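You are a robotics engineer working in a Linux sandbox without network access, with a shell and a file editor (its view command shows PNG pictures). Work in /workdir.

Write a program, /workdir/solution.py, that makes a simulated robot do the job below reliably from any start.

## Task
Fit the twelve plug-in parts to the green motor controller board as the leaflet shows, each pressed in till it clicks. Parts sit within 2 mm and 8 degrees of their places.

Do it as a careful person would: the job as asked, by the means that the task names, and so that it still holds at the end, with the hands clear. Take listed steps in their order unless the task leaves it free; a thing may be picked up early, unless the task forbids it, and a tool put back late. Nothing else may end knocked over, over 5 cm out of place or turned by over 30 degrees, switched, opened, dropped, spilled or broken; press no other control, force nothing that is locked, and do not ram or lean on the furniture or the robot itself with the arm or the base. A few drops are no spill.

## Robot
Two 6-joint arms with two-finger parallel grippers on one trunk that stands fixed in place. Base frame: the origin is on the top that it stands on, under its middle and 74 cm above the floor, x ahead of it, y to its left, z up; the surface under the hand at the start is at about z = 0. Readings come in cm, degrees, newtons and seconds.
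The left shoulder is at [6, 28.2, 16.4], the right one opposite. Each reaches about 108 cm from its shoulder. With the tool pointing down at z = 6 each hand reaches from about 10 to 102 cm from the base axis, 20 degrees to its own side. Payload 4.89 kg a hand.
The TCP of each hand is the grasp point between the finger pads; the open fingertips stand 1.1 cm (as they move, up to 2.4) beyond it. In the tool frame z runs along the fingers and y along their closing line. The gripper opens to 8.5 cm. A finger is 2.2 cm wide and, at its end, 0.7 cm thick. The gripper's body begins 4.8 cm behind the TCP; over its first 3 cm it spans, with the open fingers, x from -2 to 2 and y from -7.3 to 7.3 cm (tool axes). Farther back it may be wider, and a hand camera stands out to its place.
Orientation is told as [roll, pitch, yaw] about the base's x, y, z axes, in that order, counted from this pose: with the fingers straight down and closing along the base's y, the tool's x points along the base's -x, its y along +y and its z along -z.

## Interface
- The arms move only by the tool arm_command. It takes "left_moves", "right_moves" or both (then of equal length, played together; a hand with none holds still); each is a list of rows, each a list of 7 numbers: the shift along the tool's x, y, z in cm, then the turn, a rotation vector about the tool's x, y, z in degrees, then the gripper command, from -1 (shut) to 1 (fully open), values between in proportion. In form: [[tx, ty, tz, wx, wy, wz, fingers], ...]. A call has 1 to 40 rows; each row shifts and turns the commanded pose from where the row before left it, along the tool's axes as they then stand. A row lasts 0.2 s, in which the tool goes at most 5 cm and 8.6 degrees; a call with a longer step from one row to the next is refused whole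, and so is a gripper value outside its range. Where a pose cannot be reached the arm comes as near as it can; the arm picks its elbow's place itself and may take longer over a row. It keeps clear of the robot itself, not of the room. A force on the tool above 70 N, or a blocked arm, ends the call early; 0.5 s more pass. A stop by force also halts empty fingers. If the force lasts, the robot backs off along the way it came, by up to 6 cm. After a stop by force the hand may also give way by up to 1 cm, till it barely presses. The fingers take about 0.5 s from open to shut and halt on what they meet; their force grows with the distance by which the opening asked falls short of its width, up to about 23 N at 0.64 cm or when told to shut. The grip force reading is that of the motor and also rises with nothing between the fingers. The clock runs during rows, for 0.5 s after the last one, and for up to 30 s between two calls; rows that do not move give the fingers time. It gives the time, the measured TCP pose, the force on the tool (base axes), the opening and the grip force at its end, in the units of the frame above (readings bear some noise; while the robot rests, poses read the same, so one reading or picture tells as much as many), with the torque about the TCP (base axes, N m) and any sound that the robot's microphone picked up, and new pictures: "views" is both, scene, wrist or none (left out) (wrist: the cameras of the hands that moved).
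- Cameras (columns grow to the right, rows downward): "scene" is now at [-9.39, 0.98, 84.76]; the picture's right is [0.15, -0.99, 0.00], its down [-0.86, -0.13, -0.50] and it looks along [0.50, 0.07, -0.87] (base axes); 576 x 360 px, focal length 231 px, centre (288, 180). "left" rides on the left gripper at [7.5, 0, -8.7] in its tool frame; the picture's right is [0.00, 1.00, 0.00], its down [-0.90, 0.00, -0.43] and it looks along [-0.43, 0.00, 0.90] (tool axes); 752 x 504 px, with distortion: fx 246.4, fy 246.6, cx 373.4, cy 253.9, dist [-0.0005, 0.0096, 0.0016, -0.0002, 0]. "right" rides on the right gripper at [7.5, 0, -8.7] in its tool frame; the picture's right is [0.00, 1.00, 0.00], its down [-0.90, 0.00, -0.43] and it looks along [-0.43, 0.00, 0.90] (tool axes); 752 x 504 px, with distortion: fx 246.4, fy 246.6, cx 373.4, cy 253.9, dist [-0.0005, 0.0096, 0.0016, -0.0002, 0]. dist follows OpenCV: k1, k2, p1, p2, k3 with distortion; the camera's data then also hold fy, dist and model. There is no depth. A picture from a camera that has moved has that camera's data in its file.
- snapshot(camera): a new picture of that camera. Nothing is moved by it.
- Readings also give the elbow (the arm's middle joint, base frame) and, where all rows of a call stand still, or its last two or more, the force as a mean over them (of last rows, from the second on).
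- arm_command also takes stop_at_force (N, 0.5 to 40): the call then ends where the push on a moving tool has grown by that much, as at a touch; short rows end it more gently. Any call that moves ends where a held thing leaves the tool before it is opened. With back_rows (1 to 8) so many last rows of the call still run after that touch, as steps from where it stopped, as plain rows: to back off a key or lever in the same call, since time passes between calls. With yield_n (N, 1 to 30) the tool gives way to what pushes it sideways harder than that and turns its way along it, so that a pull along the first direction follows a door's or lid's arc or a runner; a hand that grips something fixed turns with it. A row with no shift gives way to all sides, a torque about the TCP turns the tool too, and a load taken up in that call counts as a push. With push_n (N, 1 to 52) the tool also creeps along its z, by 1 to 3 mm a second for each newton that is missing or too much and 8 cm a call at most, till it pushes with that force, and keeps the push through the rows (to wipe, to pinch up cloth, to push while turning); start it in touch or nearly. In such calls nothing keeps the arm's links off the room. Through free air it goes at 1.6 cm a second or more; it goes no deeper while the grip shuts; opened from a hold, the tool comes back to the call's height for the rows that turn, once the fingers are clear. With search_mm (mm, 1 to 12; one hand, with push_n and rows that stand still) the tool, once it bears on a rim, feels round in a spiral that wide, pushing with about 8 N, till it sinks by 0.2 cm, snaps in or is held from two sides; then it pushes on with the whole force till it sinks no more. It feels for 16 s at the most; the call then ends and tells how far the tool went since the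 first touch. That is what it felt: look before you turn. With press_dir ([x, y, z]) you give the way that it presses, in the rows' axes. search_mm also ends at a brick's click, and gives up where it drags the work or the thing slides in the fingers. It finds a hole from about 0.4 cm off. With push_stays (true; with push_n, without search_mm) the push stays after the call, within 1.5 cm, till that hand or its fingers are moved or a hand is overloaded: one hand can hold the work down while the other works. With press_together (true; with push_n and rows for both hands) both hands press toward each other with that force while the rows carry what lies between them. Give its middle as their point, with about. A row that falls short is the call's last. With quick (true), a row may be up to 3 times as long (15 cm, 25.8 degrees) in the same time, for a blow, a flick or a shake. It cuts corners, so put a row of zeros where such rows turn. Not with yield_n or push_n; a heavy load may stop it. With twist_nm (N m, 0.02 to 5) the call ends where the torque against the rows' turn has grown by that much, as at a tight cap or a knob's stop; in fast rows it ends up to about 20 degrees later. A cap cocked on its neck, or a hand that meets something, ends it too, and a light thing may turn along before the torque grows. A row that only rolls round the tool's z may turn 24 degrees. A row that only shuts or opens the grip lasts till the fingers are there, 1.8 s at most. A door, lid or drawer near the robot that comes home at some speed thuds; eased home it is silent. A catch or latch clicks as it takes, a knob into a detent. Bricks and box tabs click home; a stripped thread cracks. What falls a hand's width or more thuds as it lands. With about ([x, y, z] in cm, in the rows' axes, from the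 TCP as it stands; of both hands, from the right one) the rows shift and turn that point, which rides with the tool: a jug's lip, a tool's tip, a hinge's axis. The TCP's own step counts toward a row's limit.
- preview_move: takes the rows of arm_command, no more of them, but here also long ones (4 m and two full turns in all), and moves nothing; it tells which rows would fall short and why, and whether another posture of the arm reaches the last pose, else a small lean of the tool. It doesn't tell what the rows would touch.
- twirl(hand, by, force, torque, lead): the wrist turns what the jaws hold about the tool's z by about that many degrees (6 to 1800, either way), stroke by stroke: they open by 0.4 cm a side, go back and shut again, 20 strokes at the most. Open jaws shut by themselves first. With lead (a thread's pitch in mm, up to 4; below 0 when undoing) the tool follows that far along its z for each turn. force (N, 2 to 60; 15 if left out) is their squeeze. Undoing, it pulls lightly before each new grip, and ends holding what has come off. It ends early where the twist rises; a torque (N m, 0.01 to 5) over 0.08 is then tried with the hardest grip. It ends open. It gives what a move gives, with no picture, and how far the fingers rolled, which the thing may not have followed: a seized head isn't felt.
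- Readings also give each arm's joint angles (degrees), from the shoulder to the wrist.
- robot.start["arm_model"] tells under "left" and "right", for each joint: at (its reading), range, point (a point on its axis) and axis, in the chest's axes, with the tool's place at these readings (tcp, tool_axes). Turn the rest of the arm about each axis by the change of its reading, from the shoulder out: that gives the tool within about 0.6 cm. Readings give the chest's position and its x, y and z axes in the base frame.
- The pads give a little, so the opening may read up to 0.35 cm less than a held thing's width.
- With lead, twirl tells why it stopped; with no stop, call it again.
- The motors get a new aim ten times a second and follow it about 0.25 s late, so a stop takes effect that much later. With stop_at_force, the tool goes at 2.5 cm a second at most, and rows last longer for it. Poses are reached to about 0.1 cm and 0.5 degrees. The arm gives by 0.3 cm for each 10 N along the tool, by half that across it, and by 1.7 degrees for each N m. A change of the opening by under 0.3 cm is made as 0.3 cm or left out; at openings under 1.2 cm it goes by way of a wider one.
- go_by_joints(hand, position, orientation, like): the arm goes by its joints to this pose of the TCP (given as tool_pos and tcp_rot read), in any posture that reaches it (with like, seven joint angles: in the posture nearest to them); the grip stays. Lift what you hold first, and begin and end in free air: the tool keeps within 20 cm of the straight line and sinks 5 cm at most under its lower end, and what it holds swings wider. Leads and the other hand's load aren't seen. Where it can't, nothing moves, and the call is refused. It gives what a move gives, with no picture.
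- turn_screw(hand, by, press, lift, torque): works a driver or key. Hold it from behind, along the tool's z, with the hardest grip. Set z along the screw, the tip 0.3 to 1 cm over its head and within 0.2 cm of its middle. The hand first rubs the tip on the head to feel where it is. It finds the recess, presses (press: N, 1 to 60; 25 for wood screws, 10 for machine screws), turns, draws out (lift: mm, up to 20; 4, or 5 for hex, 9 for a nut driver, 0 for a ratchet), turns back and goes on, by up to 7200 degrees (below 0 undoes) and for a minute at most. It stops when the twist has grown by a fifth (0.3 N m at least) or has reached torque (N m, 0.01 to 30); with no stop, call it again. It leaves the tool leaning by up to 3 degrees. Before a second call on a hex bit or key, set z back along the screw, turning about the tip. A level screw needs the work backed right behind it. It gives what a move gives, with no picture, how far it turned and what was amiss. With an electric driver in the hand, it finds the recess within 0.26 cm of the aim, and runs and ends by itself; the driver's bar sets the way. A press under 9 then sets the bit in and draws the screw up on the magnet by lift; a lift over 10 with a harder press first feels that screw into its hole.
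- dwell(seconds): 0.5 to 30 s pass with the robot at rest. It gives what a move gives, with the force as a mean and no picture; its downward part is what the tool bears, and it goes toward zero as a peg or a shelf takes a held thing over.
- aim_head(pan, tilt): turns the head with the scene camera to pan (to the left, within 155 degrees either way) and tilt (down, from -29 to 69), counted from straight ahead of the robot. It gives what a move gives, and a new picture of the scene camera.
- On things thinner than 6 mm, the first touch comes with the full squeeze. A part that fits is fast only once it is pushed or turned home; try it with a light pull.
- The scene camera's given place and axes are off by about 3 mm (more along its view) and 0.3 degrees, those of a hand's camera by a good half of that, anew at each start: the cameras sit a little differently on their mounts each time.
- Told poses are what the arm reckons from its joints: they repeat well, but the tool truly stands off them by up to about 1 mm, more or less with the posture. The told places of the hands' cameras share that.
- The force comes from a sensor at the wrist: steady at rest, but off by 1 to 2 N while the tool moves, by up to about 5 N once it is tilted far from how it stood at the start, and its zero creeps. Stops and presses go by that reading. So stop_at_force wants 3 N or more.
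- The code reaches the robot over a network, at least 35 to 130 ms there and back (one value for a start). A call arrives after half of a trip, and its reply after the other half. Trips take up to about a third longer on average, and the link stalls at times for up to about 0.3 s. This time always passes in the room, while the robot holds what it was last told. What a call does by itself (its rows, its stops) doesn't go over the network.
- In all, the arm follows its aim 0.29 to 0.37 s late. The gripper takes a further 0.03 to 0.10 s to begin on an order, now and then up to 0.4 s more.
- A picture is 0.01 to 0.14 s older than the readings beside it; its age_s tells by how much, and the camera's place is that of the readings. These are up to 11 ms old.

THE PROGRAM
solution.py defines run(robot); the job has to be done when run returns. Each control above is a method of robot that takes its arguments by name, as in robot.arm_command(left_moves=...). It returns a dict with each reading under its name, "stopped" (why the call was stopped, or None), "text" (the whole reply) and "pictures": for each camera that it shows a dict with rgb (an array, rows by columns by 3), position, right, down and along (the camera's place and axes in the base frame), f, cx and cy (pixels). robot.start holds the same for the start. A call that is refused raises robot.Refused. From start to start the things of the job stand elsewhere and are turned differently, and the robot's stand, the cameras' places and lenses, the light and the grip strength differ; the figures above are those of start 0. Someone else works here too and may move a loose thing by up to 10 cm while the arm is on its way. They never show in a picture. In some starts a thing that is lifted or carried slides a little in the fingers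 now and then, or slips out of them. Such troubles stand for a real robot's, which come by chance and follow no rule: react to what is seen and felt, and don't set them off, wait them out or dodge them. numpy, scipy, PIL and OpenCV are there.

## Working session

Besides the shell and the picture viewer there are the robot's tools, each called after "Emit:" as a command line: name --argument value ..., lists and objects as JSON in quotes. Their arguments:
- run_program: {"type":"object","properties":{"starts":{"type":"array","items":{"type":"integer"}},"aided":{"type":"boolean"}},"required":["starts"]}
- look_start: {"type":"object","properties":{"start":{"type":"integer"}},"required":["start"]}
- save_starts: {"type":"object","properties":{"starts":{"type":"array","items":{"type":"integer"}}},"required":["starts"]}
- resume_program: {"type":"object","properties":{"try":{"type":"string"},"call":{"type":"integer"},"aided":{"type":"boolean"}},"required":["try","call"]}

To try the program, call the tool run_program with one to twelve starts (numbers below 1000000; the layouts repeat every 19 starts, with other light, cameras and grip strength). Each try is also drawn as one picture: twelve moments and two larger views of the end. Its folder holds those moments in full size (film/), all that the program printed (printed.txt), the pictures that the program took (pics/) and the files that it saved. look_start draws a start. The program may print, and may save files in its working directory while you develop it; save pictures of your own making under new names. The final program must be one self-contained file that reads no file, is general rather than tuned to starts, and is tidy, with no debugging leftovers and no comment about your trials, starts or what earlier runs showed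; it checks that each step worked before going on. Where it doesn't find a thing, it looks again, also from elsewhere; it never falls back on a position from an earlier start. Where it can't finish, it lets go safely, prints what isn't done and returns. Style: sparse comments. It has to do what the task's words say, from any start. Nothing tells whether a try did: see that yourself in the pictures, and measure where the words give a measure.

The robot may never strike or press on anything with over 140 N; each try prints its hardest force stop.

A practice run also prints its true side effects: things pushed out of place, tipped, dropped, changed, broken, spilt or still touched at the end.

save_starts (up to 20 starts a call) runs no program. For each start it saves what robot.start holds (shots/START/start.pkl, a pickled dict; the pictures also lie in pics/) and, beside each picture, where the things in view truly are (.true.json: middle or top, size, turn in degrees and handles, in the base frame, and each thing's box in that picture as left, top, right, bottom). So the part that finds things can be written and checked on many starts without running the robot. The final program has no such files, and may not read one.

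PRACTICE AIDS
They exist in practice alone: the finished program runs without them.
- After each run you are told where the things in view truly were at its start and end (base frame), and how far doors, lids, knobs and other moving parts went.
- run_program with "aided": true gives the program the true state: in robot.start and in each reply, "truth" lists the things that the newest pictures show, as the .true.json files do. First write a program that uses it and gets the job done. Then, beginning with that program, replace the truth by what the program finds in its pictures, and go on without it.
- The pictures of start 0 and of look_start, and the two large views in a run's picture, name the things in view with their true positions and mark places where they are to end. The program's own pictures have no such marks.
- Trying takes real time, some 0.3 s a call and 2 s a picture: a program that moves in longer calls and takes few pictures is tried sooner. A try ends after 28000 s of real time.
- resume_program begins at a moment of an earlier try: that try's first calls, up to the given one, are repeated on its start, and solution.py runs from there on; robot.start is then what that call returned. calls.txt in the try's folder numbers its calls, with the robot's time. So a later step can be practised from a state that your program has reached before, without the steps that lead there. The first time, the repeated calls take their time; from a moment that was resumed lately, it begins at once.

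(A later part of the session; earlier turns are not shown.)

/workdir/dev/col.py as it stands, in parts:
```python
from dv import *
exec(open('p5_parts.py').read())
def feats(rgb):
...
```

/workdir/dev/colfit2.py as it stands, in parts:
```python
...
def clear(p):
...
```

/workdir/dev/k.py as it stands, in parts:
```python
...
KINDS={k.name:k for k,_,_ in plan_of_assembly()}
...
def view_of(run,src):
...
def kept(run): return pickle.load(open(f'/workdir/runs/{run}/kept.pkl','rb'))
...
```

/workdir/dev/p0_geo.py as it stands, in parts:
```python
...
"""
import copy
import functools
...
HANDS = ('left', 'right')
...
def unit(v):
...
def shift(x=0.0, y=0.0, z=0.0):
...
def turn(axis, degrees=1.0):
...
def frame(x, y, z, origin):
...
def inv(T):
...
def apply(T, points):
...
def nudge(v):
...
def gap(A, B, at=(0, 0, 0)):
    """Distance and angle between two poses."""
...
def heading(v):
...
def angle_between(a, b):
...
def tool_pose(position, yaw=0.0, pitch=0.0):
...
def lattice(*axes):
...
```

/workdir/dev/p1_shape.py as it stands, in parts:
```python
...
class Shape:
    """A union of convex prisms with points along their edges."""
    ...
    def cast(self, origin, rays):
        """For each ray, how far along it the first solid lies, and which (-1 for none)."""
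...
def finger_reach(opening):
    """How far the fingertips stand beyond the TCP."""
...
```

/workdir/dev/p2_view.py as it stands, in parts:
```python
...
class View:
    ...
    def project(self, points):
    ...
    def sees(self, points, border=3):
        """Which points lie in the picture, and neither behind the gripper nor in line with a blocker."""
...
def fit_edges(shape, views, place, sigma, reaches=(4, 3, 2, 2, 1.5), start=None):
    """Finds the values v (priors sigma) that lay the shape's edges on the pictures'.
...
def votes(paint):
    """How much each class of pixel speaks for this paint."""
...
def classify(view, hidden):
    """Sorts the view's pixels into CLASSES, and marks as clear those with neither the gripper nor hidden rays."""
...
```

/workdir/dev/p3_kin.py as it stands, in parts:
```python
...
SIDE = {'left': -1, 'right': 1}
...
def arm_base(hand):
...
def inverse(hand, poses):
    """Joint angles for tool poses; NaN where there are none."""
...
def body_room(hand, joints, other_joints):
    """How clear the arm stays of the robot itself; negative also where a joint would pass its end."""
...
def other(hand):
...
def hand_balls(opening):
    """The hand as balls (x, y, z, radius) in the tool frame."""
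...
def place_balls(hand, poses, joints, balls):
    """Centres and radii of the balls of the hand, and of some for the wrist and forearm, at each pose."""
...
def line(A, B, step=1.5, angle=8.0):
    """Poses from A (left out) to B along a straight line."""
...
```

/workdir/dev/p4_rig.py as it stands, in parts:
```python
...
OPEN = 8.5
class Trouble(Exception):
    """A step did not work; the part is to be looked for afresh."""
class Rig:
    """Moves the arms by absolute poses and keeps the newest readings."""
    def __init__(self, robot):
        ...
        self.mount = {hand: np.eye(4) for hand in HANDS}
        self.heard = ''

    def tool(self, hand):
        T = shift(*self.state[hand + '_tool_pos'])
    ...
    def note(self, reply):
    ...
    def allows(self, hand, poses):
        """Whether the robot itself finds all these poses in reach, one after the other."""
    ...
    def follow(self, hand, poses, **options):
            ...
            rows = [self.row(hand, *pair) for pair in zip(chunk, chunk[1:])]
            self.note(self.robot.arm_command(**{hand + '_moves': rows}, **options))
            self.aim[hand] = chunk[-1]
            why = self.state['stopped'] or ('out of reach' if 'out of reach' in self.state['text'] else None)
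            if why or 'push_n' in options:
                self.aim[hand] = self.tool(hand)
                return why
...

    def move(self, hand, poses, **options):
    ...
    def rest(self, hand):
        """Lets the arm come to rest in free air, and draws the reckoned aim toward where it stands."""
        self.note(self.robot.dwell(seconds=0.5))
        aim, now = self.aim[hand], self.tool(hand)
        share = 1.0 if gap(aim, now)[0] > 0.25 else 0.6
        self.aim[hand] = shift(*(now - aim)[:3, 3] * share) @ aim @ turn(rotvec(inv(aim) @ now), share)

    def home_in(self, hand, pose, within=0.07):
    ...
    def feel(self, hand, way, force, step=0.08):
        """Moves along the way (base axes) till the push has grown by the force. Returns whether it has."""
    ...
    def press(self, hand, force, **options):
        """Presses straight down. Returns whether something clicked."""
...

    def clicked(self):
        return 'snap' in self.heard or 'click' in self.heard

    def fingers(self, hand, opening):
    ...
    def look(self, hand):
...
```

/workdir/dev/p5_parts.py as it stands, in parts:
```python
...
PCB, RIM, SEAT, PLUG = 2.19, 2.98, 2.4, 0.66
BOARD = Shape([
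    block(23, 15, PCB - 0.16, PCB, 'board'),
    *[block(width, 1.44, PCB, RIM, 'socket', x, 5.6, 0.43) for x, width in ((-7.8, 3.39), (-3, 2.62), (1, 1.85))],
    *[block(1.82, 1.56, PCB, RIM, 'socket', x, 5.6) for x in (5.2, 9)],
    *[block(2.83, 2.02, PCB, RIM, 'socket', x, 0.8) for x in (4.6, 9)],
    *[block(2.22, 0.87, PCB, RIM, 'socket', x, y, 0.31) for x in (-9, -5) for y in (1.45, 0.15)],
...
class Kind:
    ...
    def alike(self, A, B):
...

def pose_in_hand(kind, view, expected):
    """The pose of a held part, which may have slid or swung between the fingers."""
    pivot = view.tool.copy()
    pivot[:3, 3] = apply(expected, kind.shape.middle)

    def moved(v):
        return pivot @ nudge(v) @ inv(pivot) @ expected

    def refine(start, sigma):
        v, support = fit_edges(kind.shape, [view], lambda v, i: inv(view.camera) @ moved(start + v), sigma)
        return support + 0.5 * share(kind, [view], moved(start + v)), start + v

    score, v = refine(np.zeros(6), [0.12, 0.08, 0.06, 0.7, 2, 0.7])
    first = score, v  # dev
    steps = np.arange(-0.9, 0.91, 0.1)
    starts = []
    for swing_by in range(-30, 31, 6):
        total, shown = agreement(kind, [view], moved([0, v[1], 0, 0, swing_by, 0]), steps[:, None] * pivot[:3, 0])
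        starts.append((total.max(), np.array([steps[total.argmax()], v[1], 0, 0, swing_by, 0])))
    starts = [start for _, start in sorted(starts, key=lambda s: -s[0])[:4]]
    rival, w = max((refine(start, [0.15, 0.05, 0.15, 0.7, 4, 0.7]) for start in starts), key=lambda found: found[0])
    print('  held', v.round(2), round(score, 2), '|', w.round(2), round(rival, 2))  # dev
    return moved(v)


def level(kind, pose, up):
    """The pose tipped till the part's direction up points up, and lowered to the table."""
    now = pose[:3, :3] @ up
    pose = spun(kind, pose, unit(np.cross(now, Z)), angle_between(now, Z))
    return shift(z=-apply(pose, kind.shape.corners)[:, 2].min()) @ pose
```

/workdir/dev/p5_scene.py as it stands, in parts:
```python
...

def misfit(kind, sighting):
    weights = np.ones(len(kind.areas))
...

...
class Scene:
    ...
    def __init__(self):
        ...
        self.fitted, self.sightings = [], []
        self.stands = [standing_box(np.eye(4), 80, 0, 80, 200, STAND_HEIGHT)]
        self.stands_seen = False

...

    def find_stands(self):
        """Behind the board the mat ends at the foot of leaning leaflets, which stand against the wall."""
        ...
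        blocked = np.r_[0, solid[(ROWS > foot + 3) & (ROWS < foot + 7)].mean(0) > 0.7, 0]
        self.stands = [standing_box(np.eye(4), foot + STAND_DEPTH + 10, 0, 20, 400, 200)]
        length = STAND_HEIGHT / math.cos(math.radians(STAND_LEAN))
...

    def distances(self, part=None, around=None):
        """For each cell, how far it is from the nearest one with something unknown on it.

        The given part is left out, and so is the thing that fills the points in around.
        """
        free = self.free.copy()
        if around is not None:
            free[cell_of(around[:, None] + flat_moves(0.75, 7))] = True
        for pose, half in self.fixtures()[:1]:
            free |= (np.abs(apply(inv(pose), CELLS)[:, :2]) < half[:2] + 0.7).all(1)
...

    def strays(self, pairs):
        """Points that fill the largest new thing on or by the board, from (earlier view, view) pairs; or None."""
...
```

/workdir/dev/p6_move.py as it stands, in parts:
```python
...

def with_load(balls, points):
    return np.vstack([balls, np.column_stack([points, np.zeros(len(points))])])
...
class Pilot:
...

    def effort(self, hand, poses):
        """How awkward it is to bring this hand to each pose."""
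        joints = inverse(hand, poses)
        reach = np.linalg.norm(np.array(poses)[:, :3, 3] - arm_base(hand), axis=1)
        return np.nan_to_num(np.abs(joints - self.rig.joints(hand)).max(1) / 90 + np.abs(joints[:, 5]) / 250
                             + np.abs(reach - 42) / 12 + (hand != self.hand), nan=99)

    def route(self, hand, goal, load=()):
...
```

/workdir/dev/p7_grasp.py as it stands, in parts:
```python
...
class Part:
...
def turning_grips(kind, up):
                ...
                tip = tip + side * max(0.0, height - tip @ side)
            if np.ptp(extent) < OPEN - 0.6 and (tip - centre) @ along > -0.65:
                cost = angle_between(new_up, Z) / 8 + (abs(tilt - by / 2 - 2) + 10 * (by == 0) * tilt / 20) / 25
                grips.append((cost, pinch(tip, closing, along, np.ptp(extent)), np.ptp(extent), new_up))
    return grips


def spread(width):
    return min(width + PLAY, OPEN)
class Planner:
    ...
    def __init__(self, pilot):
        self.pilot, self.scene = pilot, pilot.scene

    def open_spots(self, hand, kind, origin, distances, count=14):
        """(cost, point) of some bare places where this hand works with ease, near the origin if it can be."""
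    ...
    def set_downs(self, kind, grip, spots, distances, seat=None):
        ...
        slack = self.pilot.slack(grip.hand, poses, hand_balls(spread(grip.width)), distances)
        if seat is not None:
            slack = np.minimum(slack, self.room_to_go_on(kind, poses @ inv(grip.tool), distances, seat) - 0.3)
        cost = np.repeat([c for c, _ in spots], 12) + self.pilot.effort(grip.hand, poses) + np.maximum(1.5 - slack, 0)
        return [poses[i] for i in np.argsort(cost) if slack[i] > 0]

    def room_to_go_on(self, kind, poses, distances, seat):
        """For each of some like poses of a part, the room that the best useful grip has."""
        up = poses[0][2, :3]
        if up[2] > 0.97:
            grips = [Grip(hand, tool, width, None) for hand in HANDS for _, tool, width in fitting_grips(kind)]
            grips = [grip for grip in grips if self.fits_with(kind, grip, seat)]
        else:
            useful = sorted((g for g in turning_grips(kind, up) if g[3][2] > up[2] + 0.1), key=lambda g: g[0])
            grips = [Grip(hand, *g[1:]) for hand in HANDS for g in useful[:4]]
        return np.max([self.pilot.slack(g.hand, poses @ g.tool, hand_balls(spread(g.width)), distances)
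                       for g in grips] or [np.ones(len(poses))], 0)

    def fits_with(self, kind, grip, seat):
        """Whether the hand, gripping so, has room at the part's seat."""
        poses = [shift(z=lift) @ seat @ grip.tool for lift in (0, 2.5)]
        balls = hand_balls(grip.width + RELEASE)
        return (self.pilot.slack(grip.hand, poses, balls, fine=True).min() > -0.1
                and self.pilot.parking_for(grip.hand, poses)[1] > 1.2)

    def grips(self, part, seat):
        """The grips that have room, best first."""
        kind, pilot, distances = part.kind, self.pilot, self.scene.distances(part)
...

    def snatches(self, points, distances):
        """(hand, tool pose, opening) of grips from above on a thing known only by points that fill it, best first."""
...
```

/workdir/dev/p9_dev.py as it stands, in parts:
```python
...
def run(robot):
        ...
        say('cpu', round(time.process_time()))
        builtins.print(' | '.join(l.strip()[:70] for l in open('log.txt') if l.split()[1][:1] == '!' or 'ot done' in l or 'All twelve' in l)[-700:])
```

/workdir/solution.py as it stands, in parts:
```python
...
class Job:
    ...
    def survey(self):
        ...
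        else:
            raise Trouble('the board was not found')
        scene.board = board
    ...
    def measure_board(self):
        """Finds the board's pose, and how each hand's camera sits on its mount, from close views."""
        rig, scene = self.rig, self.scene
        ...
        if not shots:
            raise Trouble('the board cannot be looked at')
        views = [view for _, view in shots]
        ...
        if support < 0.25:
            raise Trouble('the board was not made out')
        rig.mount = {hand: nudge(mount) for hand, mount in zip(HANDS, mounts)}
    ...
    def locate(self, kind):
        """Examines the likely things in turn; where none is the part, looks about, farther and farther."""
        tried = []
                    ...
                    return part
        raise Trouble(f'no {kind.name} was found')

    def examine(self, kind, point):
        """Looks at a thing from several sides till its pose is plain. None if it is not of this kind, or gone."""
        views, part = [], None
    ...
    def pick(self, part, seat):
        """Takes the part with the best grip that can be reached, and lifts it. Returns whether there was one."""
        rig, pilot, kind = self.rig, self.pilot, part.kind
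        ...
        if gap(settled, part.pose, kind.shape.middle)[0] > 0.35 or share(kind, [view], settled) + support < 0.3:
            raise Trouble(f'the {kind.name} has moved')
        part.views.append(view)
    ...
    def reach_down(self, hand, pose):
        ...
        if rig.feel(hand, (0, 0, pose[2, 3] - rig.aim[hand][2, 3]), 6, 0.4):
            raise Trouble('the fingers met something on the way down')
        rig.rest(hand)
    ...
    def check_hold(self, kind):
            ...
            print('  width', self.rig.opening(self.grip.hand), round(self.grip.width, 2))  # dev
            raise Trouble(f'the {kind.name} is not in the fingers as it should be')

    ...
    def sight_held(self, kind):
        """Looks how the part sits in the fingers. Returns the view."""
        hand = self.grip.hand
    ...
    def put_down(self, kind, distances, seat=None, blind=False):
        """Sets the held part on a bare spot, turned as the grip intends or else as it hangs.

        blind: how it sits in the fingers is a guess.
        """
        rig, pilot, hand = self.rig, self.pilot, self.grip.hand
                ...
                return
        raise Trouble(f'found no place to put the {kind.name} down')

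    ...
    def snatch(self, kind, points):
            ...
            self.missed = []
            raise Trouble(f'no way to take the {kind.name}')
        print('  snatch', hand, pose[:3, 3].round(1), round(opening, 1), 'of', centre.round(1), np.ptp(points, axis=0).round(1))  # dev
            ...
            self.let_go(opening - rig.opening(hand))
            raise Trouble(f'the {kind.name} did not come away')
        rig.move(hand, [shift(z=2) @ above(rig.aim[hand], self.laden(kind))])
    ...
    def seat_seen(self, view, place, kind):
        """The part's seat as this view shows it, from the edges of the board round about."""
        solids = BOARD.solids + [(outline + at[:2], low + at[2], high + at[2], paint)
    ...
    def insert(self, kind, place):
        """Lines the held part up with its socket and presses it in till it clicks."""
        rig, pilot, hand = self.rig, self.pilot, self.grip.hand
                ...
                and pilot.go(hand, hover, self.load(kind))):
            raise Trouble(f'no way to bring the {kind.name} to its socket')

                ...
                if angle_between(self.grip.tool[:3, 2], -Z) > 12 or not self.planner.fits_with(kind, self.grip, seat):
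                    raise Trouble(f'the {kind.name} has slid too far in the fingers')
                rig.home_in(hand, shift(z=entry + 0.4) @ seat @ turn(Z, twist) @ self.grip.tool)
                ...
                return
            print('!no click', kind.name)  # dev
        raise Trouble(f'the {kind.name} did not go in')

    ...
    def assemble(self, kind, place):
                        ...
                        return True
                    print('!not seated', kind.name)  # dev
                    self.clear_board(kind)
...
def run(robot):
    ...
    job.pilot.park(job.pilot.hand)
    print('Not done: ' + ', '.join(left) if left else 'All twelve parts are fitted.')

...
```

```bash
cd /workdir/runs; for f in 01[45]_start*/log.txt; do grep -n -B5 -E "!(the|no way|found).*|strays" $f | grep -v "true tool" | awk -v f=$f 'BEGIN{print "== " f} {print}' | cut -c1-130 | head -48; done 2>/dev/null | head -190
```

```text
== 014_start0/log.txt
100-504   look right [23.6 15.5  1. ] up [-0.  1. -0.] margin 0.4 [0.97]
101-508   look right [23.8 15.6  0.6] up [-0.  1. -0.] margin 1.1 [0.98, 0.88]
102-515   pick right tilt 45 w 1.51 to [-0.  0.  1.] share 0.91 support 0.46 gap [0.06 0.47]
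103-522   held [ 0.1   0.03  0.01 -0.02  0.09  0.04] 0.83 | [ 0.17  0.03  0.01 -0.03  6.13  0.03] 0.99
104-522 !slid pink fuse [ 0.17  0.03  0.01 -0.03  6.13  0.03]
105:524 !the right arm stopped: stopped in row 22 (right hand): the held thing left the tool; the commanded pose is now the measur
--
132-646 processor module 982.6
133-650   look right [ 46.8 -34.2   1. ] up [0. 0. 1.] margin 6.6 [0.74]
134-654   look right [ 46.9 -34.    0.8] up [0. 0. 1.] margin 13.2 [0.74, 0.83]
135-661   pick right tilt 0 w 1.8 to None share 0.82 support 0.67 gap [0.05 0.15]
136-668   held [ 0.    0.    0.    0.07 -0.36 -0.05] 0.82 | [-0.    0.    0.01  0.08 -0.46 -0.05] 0.82
137:670 !the right arm stopped: stopped in row 29 (right hand): the held thing left the tool; the commanded pose is now the measur
138:685   strays [971   3   2   2]
139-689   snatch right [ 45.9 -15.5   4.8] 2.2 of [ 45.  -15.2   4.1] [5.4 2.4 4.4]
140:695 !the processor module did not come away
--
226-1040   pick left tilt 0 w 2.46 to None share 0.74 support 0.67 gap [0.01 0.06]
227-1047   held [-0.02  0.08  0.    0.11  0.71  0.02] 0.9 | [-0.03  0.08  0.01  0.06  0.62  0.  ] 0.9
228-1052   held [ 0.02  0.01  0.01 -0.02  0.06  0.17] 0.53 | [ -0.13  -0.11  -0.16  -0.23 -12.97  -0.43] 0.62
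229-1052 !slid display module [ -0.13  -0.11  -0.16  -0.23 -12.97  -0.43]
230-1052   seat [-0.03 -0.06 -0.02 -0.02 -0.    0.02] 0.41
231:1052 !the display module has slid too far in the fingers
== 014_start2/log.txt
== 014_start3/log.txt
== 014_start5/log.txt
124-617 processor module 947.3
125-623   look right [ 37.6 -26.8   1. ] up [-0. -0.  1.] margin 7.8 [0.79]
126-627   look right [ 37.9 -27.    0.8] up [ 0. -0.  1.] margin 15.2 [0.82, 0.82]
127-634   pick right tilt 0 w 1.8 to None share 0.7 support 0.67 gap [0.04 0.24]
128-641   held [ 0.02 -0.01  0.01  0.02 -0.41  0.2 ] 0.78 | [-0.08 -0.01  0.07  0.01  0.88  0.2 ] 0.67
129:643 !the right arm stopped: stopped in row 6 (right hand): the held thing left the tool; the commanded pose is now the measure
130:660   strays [2234  861   14    8]
131-666   snatch right [ 36.8 -20.5   3.6] 2.2 of [ 37.  -20.1   4.3] [4.  2.8 7.4]
132:672 !the processor module did not come away
== 015_start0/log.txt
12-138   look left [21.9 11.8  1. ] up [0. 0. 1.] margin 0.5 [0.83, 0.76]
13-142   look left [21.9 11.9  1.1] up [-0.  0.  1.] margin 0.6 [0.82, 0.73, 0.55]
14-149   pick left tilt 0 w 1.39 to None share 0.73 support 0.41 gap [0.06 1.76]
15-156   held [-0.01 -0.    0.    0.07  0.57 -0.07] 0.38 | [  0.59   0.01   0.     0.03 -29.97   0.02] 0.3
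17:158 !the left arm stopped: stopped in row 11 (left hand): the held thing left the tool; the commanded pose is now the measured 
18:173   strays [0]
--
22-196   look right [19.4  7.9  0.8] up [-1. -0.  0.] margin 0.2 [0.63, 0.61, 0.64, 0.59]
23-200   look right [19.7  7.9  0.8] up [-1. -0.  0.] margin 0.3 [0.61, 0.61, 0.67, 0.62, 0.5]
24-210   pick left tilt 45 w 1.4 to [0. 0. 1.] share 0.79 support 0.31 gap [0.19 0.56]
25-217   held [-0.04 -0.05 -0.01 -0.04 -0.38 -0.05] 0.38 | [-0.25 -0.05  0.06  0.03 11.1  -0.02] 0.59
27:219 !the left arm stopped: stopped in row 31 (left hand): the held thing left the tool; the commanded pose is now the measured 
--
62-369   look left [21.5 16.   0.8] up [1. 0. 0.] margin 0.6 [0.76, 0.67, 0.64, 0.74]
63-373   look left [21.5 16.1  0.9] up [ 1. -0.  0.] margin 0.6 [0.76, 0.67, 0.63, 0.73, 0.68]
64-380   pick left tilt 0 w 1.4 to [ 1. -0.  0.] share 0.73 support 0.27 gap [0.03 0.05]
65-387   held [ 0.01 -0.06  0.01 -0.05  0.61  0.07] 0.21 | [  0.03  -0.07  -0.01  -0.01 -17.34   0.01] 0.26
67:389 !the left arm stopped: stopped in row 4 (left hand): the held thing left the tool; the commanded pose is now the measured o
68:404   strays [0]
--
115-594   look right [22.4 16.4  1. ] up [-0. -0.  1.] margin 0.6 [0.9]
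116-598   look right [22.2 16.1  1. ] up [-0. -0.  1.] margin 1.3 [0.79, 0.74]
117-605   pick right tilt 0 w 1.39 to None share 0.68 support 0.57 gap [0.16 0.33]
118-612   held [-0.07 -0.09  0.   -0.    2.13 -0.15] 0.79 | [-0.09 -0.09  0.03  0.09  2.67 -0.13] 0.82
120:614 !the right arm stopped: stopped in row 15 (right hand): the held thing left the tool; the commanded pose is now the measur
121:631   strays [0]
--
131-678   look right [23.9 15.   1. ] up [-0.  0.  1.] margin 0.8 [0.9]
132-684   look left [23.8 14.8  1. ] up [-0.  0.  1.] margin 0.4 [0.72, 0.83]
133-688   look left [23.6 14.8  1. ] up [-0. -0.  1.] margin 0.6 [0.5, 0.92, 0.63]
134-692   look left [23.5 14.8  1. ] up [-0.  0.  1.] margin 1.1 [0.35, 0.86, 0.78, 0.8]
135-699   pick left tilt 0 w 1.39 to None share 0.85 support 0.52 gap [0.09 0.58]
136:704 !the left arm stopped: stopped in row 5 (left hand): the held thing left the tool; the commanded pose is now the measured 
--
251-1123   look right [ 46.7 -34.    1. ] up [ 0. -0.  1.] margin 7.8 [0.8]
252-1127   look right [ 46.9 -34.2   0.8] up [-0. -0.  1.] margin 13.7 [0.75, 0.73]
253-1134   pick right tilt 0 w 1.8 to None share 0.89 support 0.67 gap [0.12 0.14]
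254-1141   held [ 0.02 -0.03 -0.02  0.01 -0.75  0.08] 0.69 | [ 0.01 -0.03 -0.02  0.04 -0.88  0.12] 0.69
256:1143 !the right arm stopped: stopped in row 29 (right hand): the held thing left the tool; the commanded pose is now the measu
--
317-1347   look left [44.8 24.2  1.7] up [0. 0. 1.] margin 6.1 [0.61, 0.79]
318-1354   pick left tilt 0 w 2.11 to None share 0.81 support 0.58 gap [0.07 0.11]
319-1361   held [-0.04  0.04  0.03  0.02 -0.28 -0.06] 0.94 | [-0.06  0.04  0.06  0.02 -0.23 -0.13] 0.96
321-1365   width 0.0 2.11
322:1365 !the relay is not in the fingers as it should be
323:1381   strays [3688  165    8    3]
324-1385   snatch right [38.9 -4.6  5.1] 4.7 of [38.6 -4.5  4.9] [3.6 3.  5.4]
== 015_start1/log.txt
86-412   look right [ 36.1 -44.1   1. ] up [-0.  1.  0.] margin 0.8 [0.98]
87-416   look right [ 36.  -44.1   0.6] up [ 0.  1. -0.] margin 1.3 [0.98, 0.97]
88-423   pick right tilt 45 w 1.51 to [0. 0. 1.] share 0.94 support 0.52 gap [0.05 0.04]
89-430   held [ 0.05 -0.08  0.01 -0.12 -0.17  0.02] 1.0 | [ 0.12 -0.08  0.06 -0.06  7.12  0.05] 1.0
91:432 !the right arm stopped: stopped in row 8 (right hand): the held thing left the tool; the commanded pose is now the measured
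--
151-646   look right [ 24.4 -35.8   1. ] up [-0. -0.  1.] margin 8.7 [0.86]
152-653   look left [ 24.6 -35.8   0.8] up [ 0. -0.  1.] margin 16.2 [0.87, 0.81]
153-660   pick left tilt 0 w 1.8 to None share 0.67 support 0.54 gap [0.1  0.15]
154-667   held [ 0.06  0.1   0.01  0.16 -1.23  0.08] 0.65 | [-0.08  0.1   0.01  0.07 -8.01  0.05] 0.57
156:669 !the left arm stopped: stopped in row 4 (left hand): the held thing left the tool; the commanded pose is now the measured 
== 015_start10/log.txt
449-1818   put [ 33.66 -14.3    1.05] tilt 2 dz -0.01
450-1825   look right [ 33.7 -14.4   1. ] up [-0.  1. -0.] margin 4.0 [0.94]
451-1829   look right [ 33.7 -14.2   1.1] up [0. 1. 0.] margin 8.4 [0.94, 0.85]
452-1837   pick left tilt 45 w 2.8 to [-0. -0.  1.] share -0.79 support 0.03 gap [0.03 0.1 ]
453:1837 !the relay has moved
== 015_start12/log.txt
71-353   look right [ 36.2 -35.5   1. ] up [0. 0. 1.] margin 0.8 [0.9]
72-357   look right [ 36.1 -35.3   1. ] up [-0.  0.  1.] margin 2.4 [0.89, 0.84]
73-364   pick right tilt 0 w 1.39 to None share 0.82 support 0.45 gap [0.02 0.21]
74-371   held [-0.01  0.07 -0.    0.14 -0.1  -0.08] 0.76 | [ 0.04  0.08 -0.    0.07  3.86 -0.18] 0.79
76:373 !the right arm stopped: stopped in row 10 (right hand): the held thing left the tool; the commanded pose is now the measure
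== 015_start4/log.txt
116-499   in [ 0.01 -0.    0.12] 
117-500    press: stopped in row 8 (right hand): it sank and bears again, or is held from two sides; the commanded pose is now the
118-500   pressed [ 0.04 -0.03 -0.01]
119-515   seated [-0.04  0.01  0.01] 0.4 support 0.39 share 0.86
120-515 pink fuse 824.1
121:546   strays [1238]
122-553   snatch left [31.9 20.4  3.2] 2.7 of [31.7 19.5  3.2] [1.8 4.2 6.4]
123:559 !the pink fuse did not come away
== 015_start6/log.txt
61-303   look left [23.4 -8.3  1. ] up [-0. -0.  1.] margin 0.6 [0.88]
62-307   look left [23.2 -8.   1. ] up [-0. -0.  1.] margin 2.4 [0.89, 0.85]
63-314   pick left tilt 0 w 1.39 to None share 0.87 support 0.61 gap [0.03 0.13]
64-321   held [-0.02  0.08 -0.    0.09  0.25  0.08] 0.87 | [-0.02  0.08 -0.01  0.03  0.3  -0.01] 0.87
66:323 !the left arm stopped: stopped in row 21 (left hand): the held thing left the tool; the commanded pose is now the measured 
67:338   strays [1775  156  110   51]
--
223-990   put [41.12 22.55  0.69] tilt 1 dz -0.01
224-997   look left [41.4 22.5  1. ] up [ 0. -1. -0.] margin 0.8 [0.76]
225-1001   look left [41.1 22.5  0.7] up [ 0. -1.  0.] margin 1.2 [0.77, 0.87]
226-1008   pick left tilt 0 w 2.09 to [ 0. -1.  0.] share 0.83 support 0.51 gap [0.02 0.33]
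227:1013 !the left arm stopped: stopped in row 5 (left hand): the held thing left the tool; the commanded pose is now the measured
== 015_start7/log.txt
== 015_start8/log.txt
```

```bash
cd /workdir/dev; cp -r ../dev ../dev_bak_015 2>/dev/null; cat > t5.py <<'E'
from k import *
np.set_printoptions(suppress=True, legacy='1.25', linewidth=200)
def in_hand(kind, view, expected, slides, lam):
    pivot = view.tool.copy()
    pivot[:3, 3] = apply(expected, kind.shape.middle)
    def moved(v): return pivot @ nudge(v) @ inv(pivot) @ expected
    def refine(start, sigma):
        v, support = fit_edges(kind.shape, [view], lambda v, i: inv(view.camera) @ moved(start + v), sigma)
        return support , share(kind, [view], moved(start + v)), start + v
    return [(s,)+refine(np.array([s[0],0,s[1],0,0,0.]), [0.12, 0.08, 0.06, 0.7, 2, 0.7]) for s in slides]
res=[]
for run in sorted(glob.glob('/workdir/runs/015_*')):
    run=run.split('/')[-1]
    last=None
    for t,name,srcs,pose in kept(run):
        if t=='pick': last=None
        if t!='held' or pose[2] is None: continue
        P,E,T=pose; k=KINDS[name]
        tool=srcs[0][3]
        d=(T['centre']-apply(E,k.shape.middle))@tool[:3,:3]
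        key=(name,)+tuple(np.round(d/0.15))
        if key==last: continue
        last=key
        v=view_of(run,srcs[0]); classify(v,lambda r:np.zeros(len(r),bool))
        r=in_hand(k,v,E,[(x,z) for z in (0,.25,.5,.75) for x in (0,-.25,.25,-.5,.5)],0)
        res.append((run,srcs[0][0],name,d,-tool[2,:3],r))
pickle.dump(res,open('held.pkl','wb')); print(len(res))
E
time python t5.py
```

```text
355
real	1m53.113s
user	1m47.804s
sys	0m3.169s
```

```bash
cd /workdir/dev; cat > t6.py <<'E'
import pickle,numpy as np
np.set_printoptions(suppress=True, legacy='1.25', linewidth=200)
res=pickle.load(open('held.pkl','rb'))
res=[r for r in res if not (r[2]=='knob' and r[0].endswith('t0'))]
print(len(res))
def ev(choose,name,show=False):
    E=[]
    for run,n,k,d,g,r in res:
        v=choose(r,g); e=v[:3]-d; E.append(e)
        if show and (np.abs(e).max()>0.24): print(run,n,k,'true',d.round(2),'g',g.round(1),'est',v.round(2))
    E=np.abs(E); print(name,'rms',np.sqrt((E**2).mean(0)).round(3),'>0.2',(E>0.2).sum(0),'>0.3',(E>0.3).sum(0))
ev(lambda r,g:np.zeros(6),'none')
ev(lambda r,g:r[0][3],'near')
for a in (0.5,1,0):
  for lam in (0.1,0.2,0.4,0.7):
    def ch(r,g):
        def pen(v):
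            s=max(0,v[:3]@g); rest=v[:3]-s*g
            return lam*(min(s,0.25)+0.3*s+np.linalg.norm(rest[[0,2]])**2/0.3)
        return max(r,key=lambda x:x[1]+a*x[2]-pen(x[3]))[3]
    ev(ch,f'a{a} lam{lam}')
a,lam=.5,.4
ev(ch,'x',True)
print([ (run[-2:],n,d.round(2).tolist(),g.round(1).tolist()) for run,n,k,d,g,r in res if np.abs(d).max()>0.28])
E
python t6.py
```

```text
309
none rms [0.08  0.039 0.08 ] >0.2 [8 0 5] >0.3 [0 0 4]
near rms [0.08  0.057 0.077] >0.2 [8 0 5] >0.3 [1 0 4]
a0.5 lam0.1 rms [0.137 0.06  0.186] >0.2 [45  0 85] >0.3 [11  0 31]
a0.5 lam0.2 rms [0.101 0.059 0.128] >0.2 [17  0 41] >0.3 [ 4  0 14]
a0.5 lam0.4 rms [0.079 0.059 0.075] >0.2 [5 0 7] >0.3 [1 0 3]
a0.5 lam0.7 rms [0.078 0.057 0.072] >0.2 [7 0 3] >0.3 [1 0 3]
a1 lam0.1 rms [0.169 0.061 0.235] >0.2 [ 67   0 113] >0.3 [30  0 56]
a1 lam0.2 rms [0.118 0.059 0.16 ] >0.2 [26  0 62] >0.3 [10  0 24]
a1 lam0.4 rms [0.087 0.059 0.09 ] >0.2 [ 7  0 14] >0.3 [3 0 5]
a1 lam0.7 rms [0.077 0.057 0.072] >0.2 [6 0 3] >0.3 [1 0 3]
a0 lam0.1 rms [0.121 0.059 0.161] >0.2 [35  0 67] >0.3 [ 6  0 23]
a0 lam0.2 rms [0.085 0.06  0.095] >0.2 [ 9  0 16] >0.3 [2 0 6]
a0 lam0.4 rms [0.08  0.058 0.072] >0.2 [6 0 5] >0.3 [1 0 3]
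a0 lam0.7 rms [0.081 0.057 0.078] >0.2 [8 0 5] >0.3 [1 0 4]
015_start0 1333 relay true [0.1  0.05 0.39] g [ 0.7 -0.   0.7] est [ 0.11  0.01  0.05  0.03 -3.29 -0.12]
015_start0 1416 relay true [-0.28  0.05  0.6 ] g [-0.6  0.   0.8] est [ 0.02 -0.07  0.01 -0.02 -1.17 -0.14]
015_start10 129 grey terminal block true [ 0.05 -0.04 -0.09] g [-0.7 -0.   0.7] est [-0.13  0.1   0.27  0.08 -1.89  0.04]
015_start10 1620 motor driver true [ 0.06 -0.05 -0.02] g [0. 0. 1.] est [-0.09  0.1   0.27  0.01 -0.56  0.17]
015_start6 120 grey terminal block true [-0.    0.08 -0.01] g [-0.7 -0.   0.7] est [-0.16  0.11  0.27  0.15 -0.8   0.05]
015_start6 1463 relay true [ 0.19 -0.05  0.06] g [ 0.7 -0.   0.7] est [-0.   -0.03  0.31 -0.03  1.98 -0.06]
x rms [0.079 0.059 0.075] >0.2 [5 0 7] >0.3 [1 0 3]
[('t0', 1333, [0.1, 0.05, 0.39], [0.7, -0.0, 0.7]), ('t0', 1416, [-0.28, 0.05, 0.6], [-0.6, 0.0, 0.8]), ('12', 406, [0.05, -0.02, 0.51], [0.0, -0.0, 1.0]), ('t6', 1578, [-0.04, 0.01, 0.46], [-0.0, -0.0, 1.0])]
```

```bash
cd /workdir/dev; python - <<'E'
import re
def sub(f,a,b,cnt=1):
    s=open(f).read(); assert s.count(a)>=1,(f,a); open(f,'w').write(s.replace(a,b,cnt))
def between(f,a,b,new):
    s=open(f).read(); i=s.index(a); j=s.index(b,i) if b else len(s); open(f,'w').write(s[:i]+new+s[j:])

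# rig
sub('p4_rig.py',"        self.heard = ''\n\n    def tool","        self.tare = {hand: np.zeros(3) for hand in HANDS}\n        self.heard = ''\n\n    def tool")
sub('p4_rig.py',"""            self.note(self.robot.arm_command(**{hand + '_moves': rows}, **options))
""","""            try:
                self.note(self.robot.arm_command(**{hand + '_moves': rows}, **options))
            except self.robot.Refused as refusal:
                return f'refused: {refusal}'
""")
sub('p4_rig.py',"""        aim, now = self.aim[hand], self.tool(hand)
""","""        self.tare[hand] = self.force(hand)
        aim, now = self.aim[hand], self.tool(hand)
""")
sub('p4_rig.py',"""    def clicked(self):""",'''    def tug(self, hand):
        """Draws the tool up in small steps. Returns whether what it grips holds it back."""
        start = self.tool(hand)[2, 3]
        for _ in range(14):
            self.move(hand, [shift(z=0.15) @ self.aim[hand]])
            self.note(self.robot.dwell(seconds=0.5))
            print('   tug', (self.force(hand) - self.tare[hand]).round(1), round(self.tool(hand)[2, 3] - start, 2))  # dev
            if (self.force(hand) - self.tare[hand])[2] < -8:
                return True
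            if self.tool(hand)[2, 3] > start + 0.7:
                break
        return False

    def clicked(self):''')

# parts
between('p5_parts.py','def pose_in_hand','def level','''def pose_in_hand(kind, view, expected):
    """The pose of a held part, as the camera of its hand shows it."""
    pivot = view.tool.copy()
    pivot[:3, 3] = apply(expected, kind.shape.middle)

    def moved(v):
        return pivot @ nudge(v) @ inv(pivot) @ expected

    v, support = fit_edges(kind.shape, [view], lambda v, _: inv(view.camera) @ moved(v), [0.12, 0.08, 0.06, 0.7, 2, 0.7])
    print('  held', v.round(2), round(support, 2))  # dev
    return moved(v)


def fit_outline(kind, views, masks, centre, scenery):
    """The pose near the centre, lying any way up, in which the part fills the masks best, and how well it does.

    scenery(eye, rays) tells how far along each ray other things hide the part.
    """
    sights, radius = [], np.linalg.norm(kind.shape.size) / 2 + 0.8
    for view, mask in zip(views, masks):
        depth = (centre - view.eye) @ view.camera[:3, 2]
        grid = flat_moves(1.2 * radius * view.focal[0] / depth, 41)[:, :2]
        pixels = view.project(centre) + grid[np.hypot(*grid.T) <= grid.max()]
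        pixels = pixels[view.sees(view.eye + view.rays(pixels) * depth)]
        rays = view.rays(pixels)
        gains = np.where(view.at(mask, pixels), 1 + 0.5 * kind.votes[:, view.at(view.classes, pixels)], -1)
        sights.append((view.eye, rays, scenery(view.eye, rays), gains))

    def gathered(pose):
        local, found = inv(pose), []
        for eye, rays, limit, gains in sights:
            depth, which = kind.shape.cast(apply(local, eye), rays @ local[:3, :3].T)
            hit = np.flatnonzero(depth < limit)
            found.append(gains[which[hit], hit])
        return np.concatenate(found)

    def best(poses, count):
        return sorted(poses, key=lambda pose: -gathered(pose).sum())[:count]

    random = np.random.default_rng(0)
    poses = [frame(*R, centre) for R in Rotation.random(600, random).as_matrix()]
    poses = [pose @ shift(*-kind.shape.middle) for pose in poses]
    for count, size in ((24, 1.0), (16, 1.0), (12, 0.7), (8, 0.7), (6, 0.5), (4, 0.4), (3, 0.3), (2, 0.2), (1, 0.1)):
        poses = best(poses, count)
        for i, pose in enumerate(poses):
            score = gathered(pose).sum()
            for v in size * random.normal(size=(12 + 120 // count, 6)) * (random.random((12 + 120 // count, 6)) < 0.5):
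                trial = shift(*0.3 * v[:3]) @ spun(kind, poses[i], v[3:], 14)
                if (total := gathered(trial).sum()) > score:
                    score, poses[i] = total, trial
    gains = gathered(poses[0])
    return poses[0], gains.sum() / max(len(gains), 1)


''')

# scene
between('p5_scene.py','    def strays',None,'''    def solids(self):
        """The solids of the board and of the fitted parts, in the board's frame."""
        return BOARD.solids + [(outline + at[:2], low + at[2], high + at[2], paint)
                               for kind, at in self.fitted for outline, low, high, paint in kind.shape.solids]

    def stray(self, kind, pairs):
        """The pose of a part that lies loose on the board or against it, from (earlier view, view) pairs; or None."""
        views, masks = [view for _, view in pairs], [changes(*pair) for pair in pairs]
        scenery, local = Shape(self.solids(), 99), inv(self.board)

        def hidden_from(eye, rays):
            return scenery.cast(apply(local, eye), rays @ local[:3, :3].T)[0]

        points = apply(self.board, lattice(np.arange(-14, 14, 0.2), np.arange(-9.4, 9.5, 0.2), np.arange(0.8, 7, 0.2)))
        points = points[sum(view.at(mask, view.project(points)) for view, mask in zip(views, masks)) >= 2]
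        depth, count = np.zeros((2, len(points)))
        for view, mask in zip(views, masks):
            inside = ndimage.distance_transform_edt(mask) - ndimage.distance_transform_edt(~mask)
            seen = view.sees(points) & (hidden_from(view.eye, points - view.eye) > 1)
            scale = (points - view.eye) @ view.camera[:3, 2] / view.focal[0]
            depth += seen * np.clip(view.at(inside, view.project(points)) * scale, -0.5, 1.5)
            count += seen
        depth /= np.maximum(count, 3)
        print('  stray depth', depth.max(initial=0).round(2))  # dev
        if depth.max(initial=0) < 0.22:
            return None
        pose, match = fit_outline(kind, views, masks, points[depth > 0.9 * depth.max()].mean(0), hidden_from)
        print('  stray', apply(pose, kind.shape.middle).round(2), 'up', pose[2, :3].round(2), round(match, 2))  # dev
        return pose if match > 0.2 else None
''')
sub('p5_scene.py','''    def distances(self, part=None, around=None):
        """For each cell, how far it is from the nearest one with something unknown on it.

        The given part is left out, and so is the thing that fills the points in around.
        """
        free = self.free.copy()
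        if around is not None:
            free[cell_of(around[:, None] + flat_moves(0.75, 7))] = True
''','''    def distances(self, part=None):
        """For each cell, how far it is from the nearest one with something unknown on it, other than the part."""
        free = self.free.copy()
''')
sub('p5_scene.py','''        self.stands = [standing_box(np.eye(4), 80, 0, 80, 200, STAND_HEIGHT)]
''','''        self.stands = []
''')
sub('p5_scene.py','''    def find_stands(self):''','''    def assume_stands(self, wall):
        self.stands = [standing_box(np.eye(4), 80, 0, 80, 400, STAND_HEIGHT), wall_at(wall)]

    def find_stands(self):''')
sub('p5_scene.py',"[standing_box(np.eye(4), foot + STAND_DEPTH + 10, 0, 20, 400, 200)]","[wall_at(foot + STAND_DEPTH)]")
sub('p5_scene.py','''def misfit(''','''def wall_at(x):
    return standing_box(np.eye(4), x + 20, 0, 40, 400, 200)


def misfit(''')

# pilot
sub('p6_move.py','''    def effort(self, hand, poses):
        """How awkward it is to bring this hand to each pose."""
        joints = inverse(hand, poses)
        reach = np.linalg.norm(np.array(poses)[:, :3, 3] - arm_base(hand), axis=1)
        return np.nan_to_num(np.abs(joints - self.rig.joints(hand)).max(1) / 90 + np.abs(joints[:, 5]) / 250
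                             + np.abs(reach - 42) / 12 + (hand != self.hand), nan=99)
''','''    def effort(self, hand, poses):
        """How awkward it is to bring this hand to each pose."""
        joints = inverse(hand, poses)
        return np.nan_to_num(np.abs(joints - self.rig.joints(hand)).max(1) / 90 + np.abs(joints[:, 5]) / 250
                             + stretch(hand, poses) + (hand != self.hand), nan=99)
''')
sub('p6_move.py','''def with_load(''','''def stretch(hand, poses):
    return np.abs(np.linalg.norm(np.array(poses)[:, :3, 3] - arm_base(hand), axis=1) - 42) / 12


def with_load(''')

# grasp
sub('p7_grasp.py','''            if np.ptp(extent) < OPEN - 0.6 and (tip - centre) @ along > -0.65:
                cost = angle_between(new_up, Z) / 8 + (abs(tilt - by / 2 - 2) + 10 * (by == 0) * tilt / 20) / 25
                grips.append((cost, pinch(tip, closing, along, np.ptp(extent)), np.ptp(extent), new_up))
    return grips
''','''            width = np.ptp(extent)
            if width > OPEN - 0.6 or (tip - centre) @ along < -0.65:
                continue
            tool, balls = pinch(tip, closing, along, width), hand_balls(width)
            if (apply(tool, balls[:, :3]) @ new_up - balls[:, 3]).min() > (corners @ new_up).min() + 0.1:
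                cost = angle_between(new_up, Z) / 8 + (abs(tilt - by / 2 - 2) + (by == 0) * tilt / 2) / 25
                grips.append((cost, tool, width, new_up))
    return grips


def snatching_grips(kind, up):
    """(cost, tool pose, width, opening) of grips that merely take hold of a part, however it lies."""
    shape, grips = kind.shape, []
    across = [twin[:3, 0] for twin in kind.symmetry[:12:2]] if len(kind.symmetry) > 2 else [X, Y]
    for axis in [side * axis for axis in [*across, Z] for side in (1, -1) if abs(axis @ up) < 0.72]:
        slope = abs(90 - angle_between(axis, up))
        for levelling, tilt in itertools.product((1, 0.5, 0)[:1 + 2 * (slope > 12)], (0, 25, -25)):
            closing = unit(axis - levelling * up * (axis @ up))
            along = turn(closing, tilt)[:3, :3] @ unit(closing * (closing @ up) - up)
            basis = frame(np.cross(closing, along), closing, along, shape.middle)
            x, y, z = apply(inv(basis), shape.points).T
            for aside, depth in itertools.product(np.linspace(-1, 1, 5) * (0.2 + np.ptp(x) / 3),
                                                  np.arange(z.max(), z.min() + 0.45, -0.25)):
                held = y[(np.abs(x - aside) < 0.9) & (z < depth - 0.25)]
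                near = y[(np.abs(x - aside) < 1.4) & (z < depth + 0.2)]
                if len(held) < 10 or np.ptp(held) < 0.6:
                    continue
                tip, width = apply(basis, (aside, (near.min() + near.max()) / 2, depth)), np.ptp(held)
                cost = (0.4 * width + abs(aside) + 3 * max(0.6 - depth, 0) + abs(tilt) / 30 + levelling * slope / 12
                        + np.ptp(near) - width)
                grips += [(cost - 1.5 * play, pinch(tip, closing, along, width), width, np.ptp(near) + play)
                          for play in (0.4, 0.8, 1.4) if np.ptp(near) + play < OPEN]
    return grips
''')
between('p7_grasp.py','    def snatches',None,'''    def snatches(self, part, distances):
        """(grip, opening) of the grips with room that merely take hold of the part, best first."""
        shapes = snatching_grips(part.kind, part.up)
        efforts = [self.pilot.effort(hand, [part.pose @ tool for _, tool, _, _ in shapes]) for hand in HANDS]
        options = [(cost + 0.3 * effort, Grip(hand, tool, width, None), opening) for hand, row in zip(HANDS, efforts)
                   for effort, (cost, tool, width, opening) in zip(row, shapes) if effort < 50]
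        for _, grip, opening in sorted(options, key=lambda option: option[0]):
            pose = part.pose @ grip.tool
            balls = np.vstack([hand_balls(opening), hand_balls(grip.width)])
            if self.pilot.slack(grip.hand, line(drawn_back(pose, 3), pose), balls, distances, fine=True).min() > -0.1:
                yield grip, opening
''')
sub('p7_grasp.py','''def spread(width):''','''def drawn_back(pose, height):
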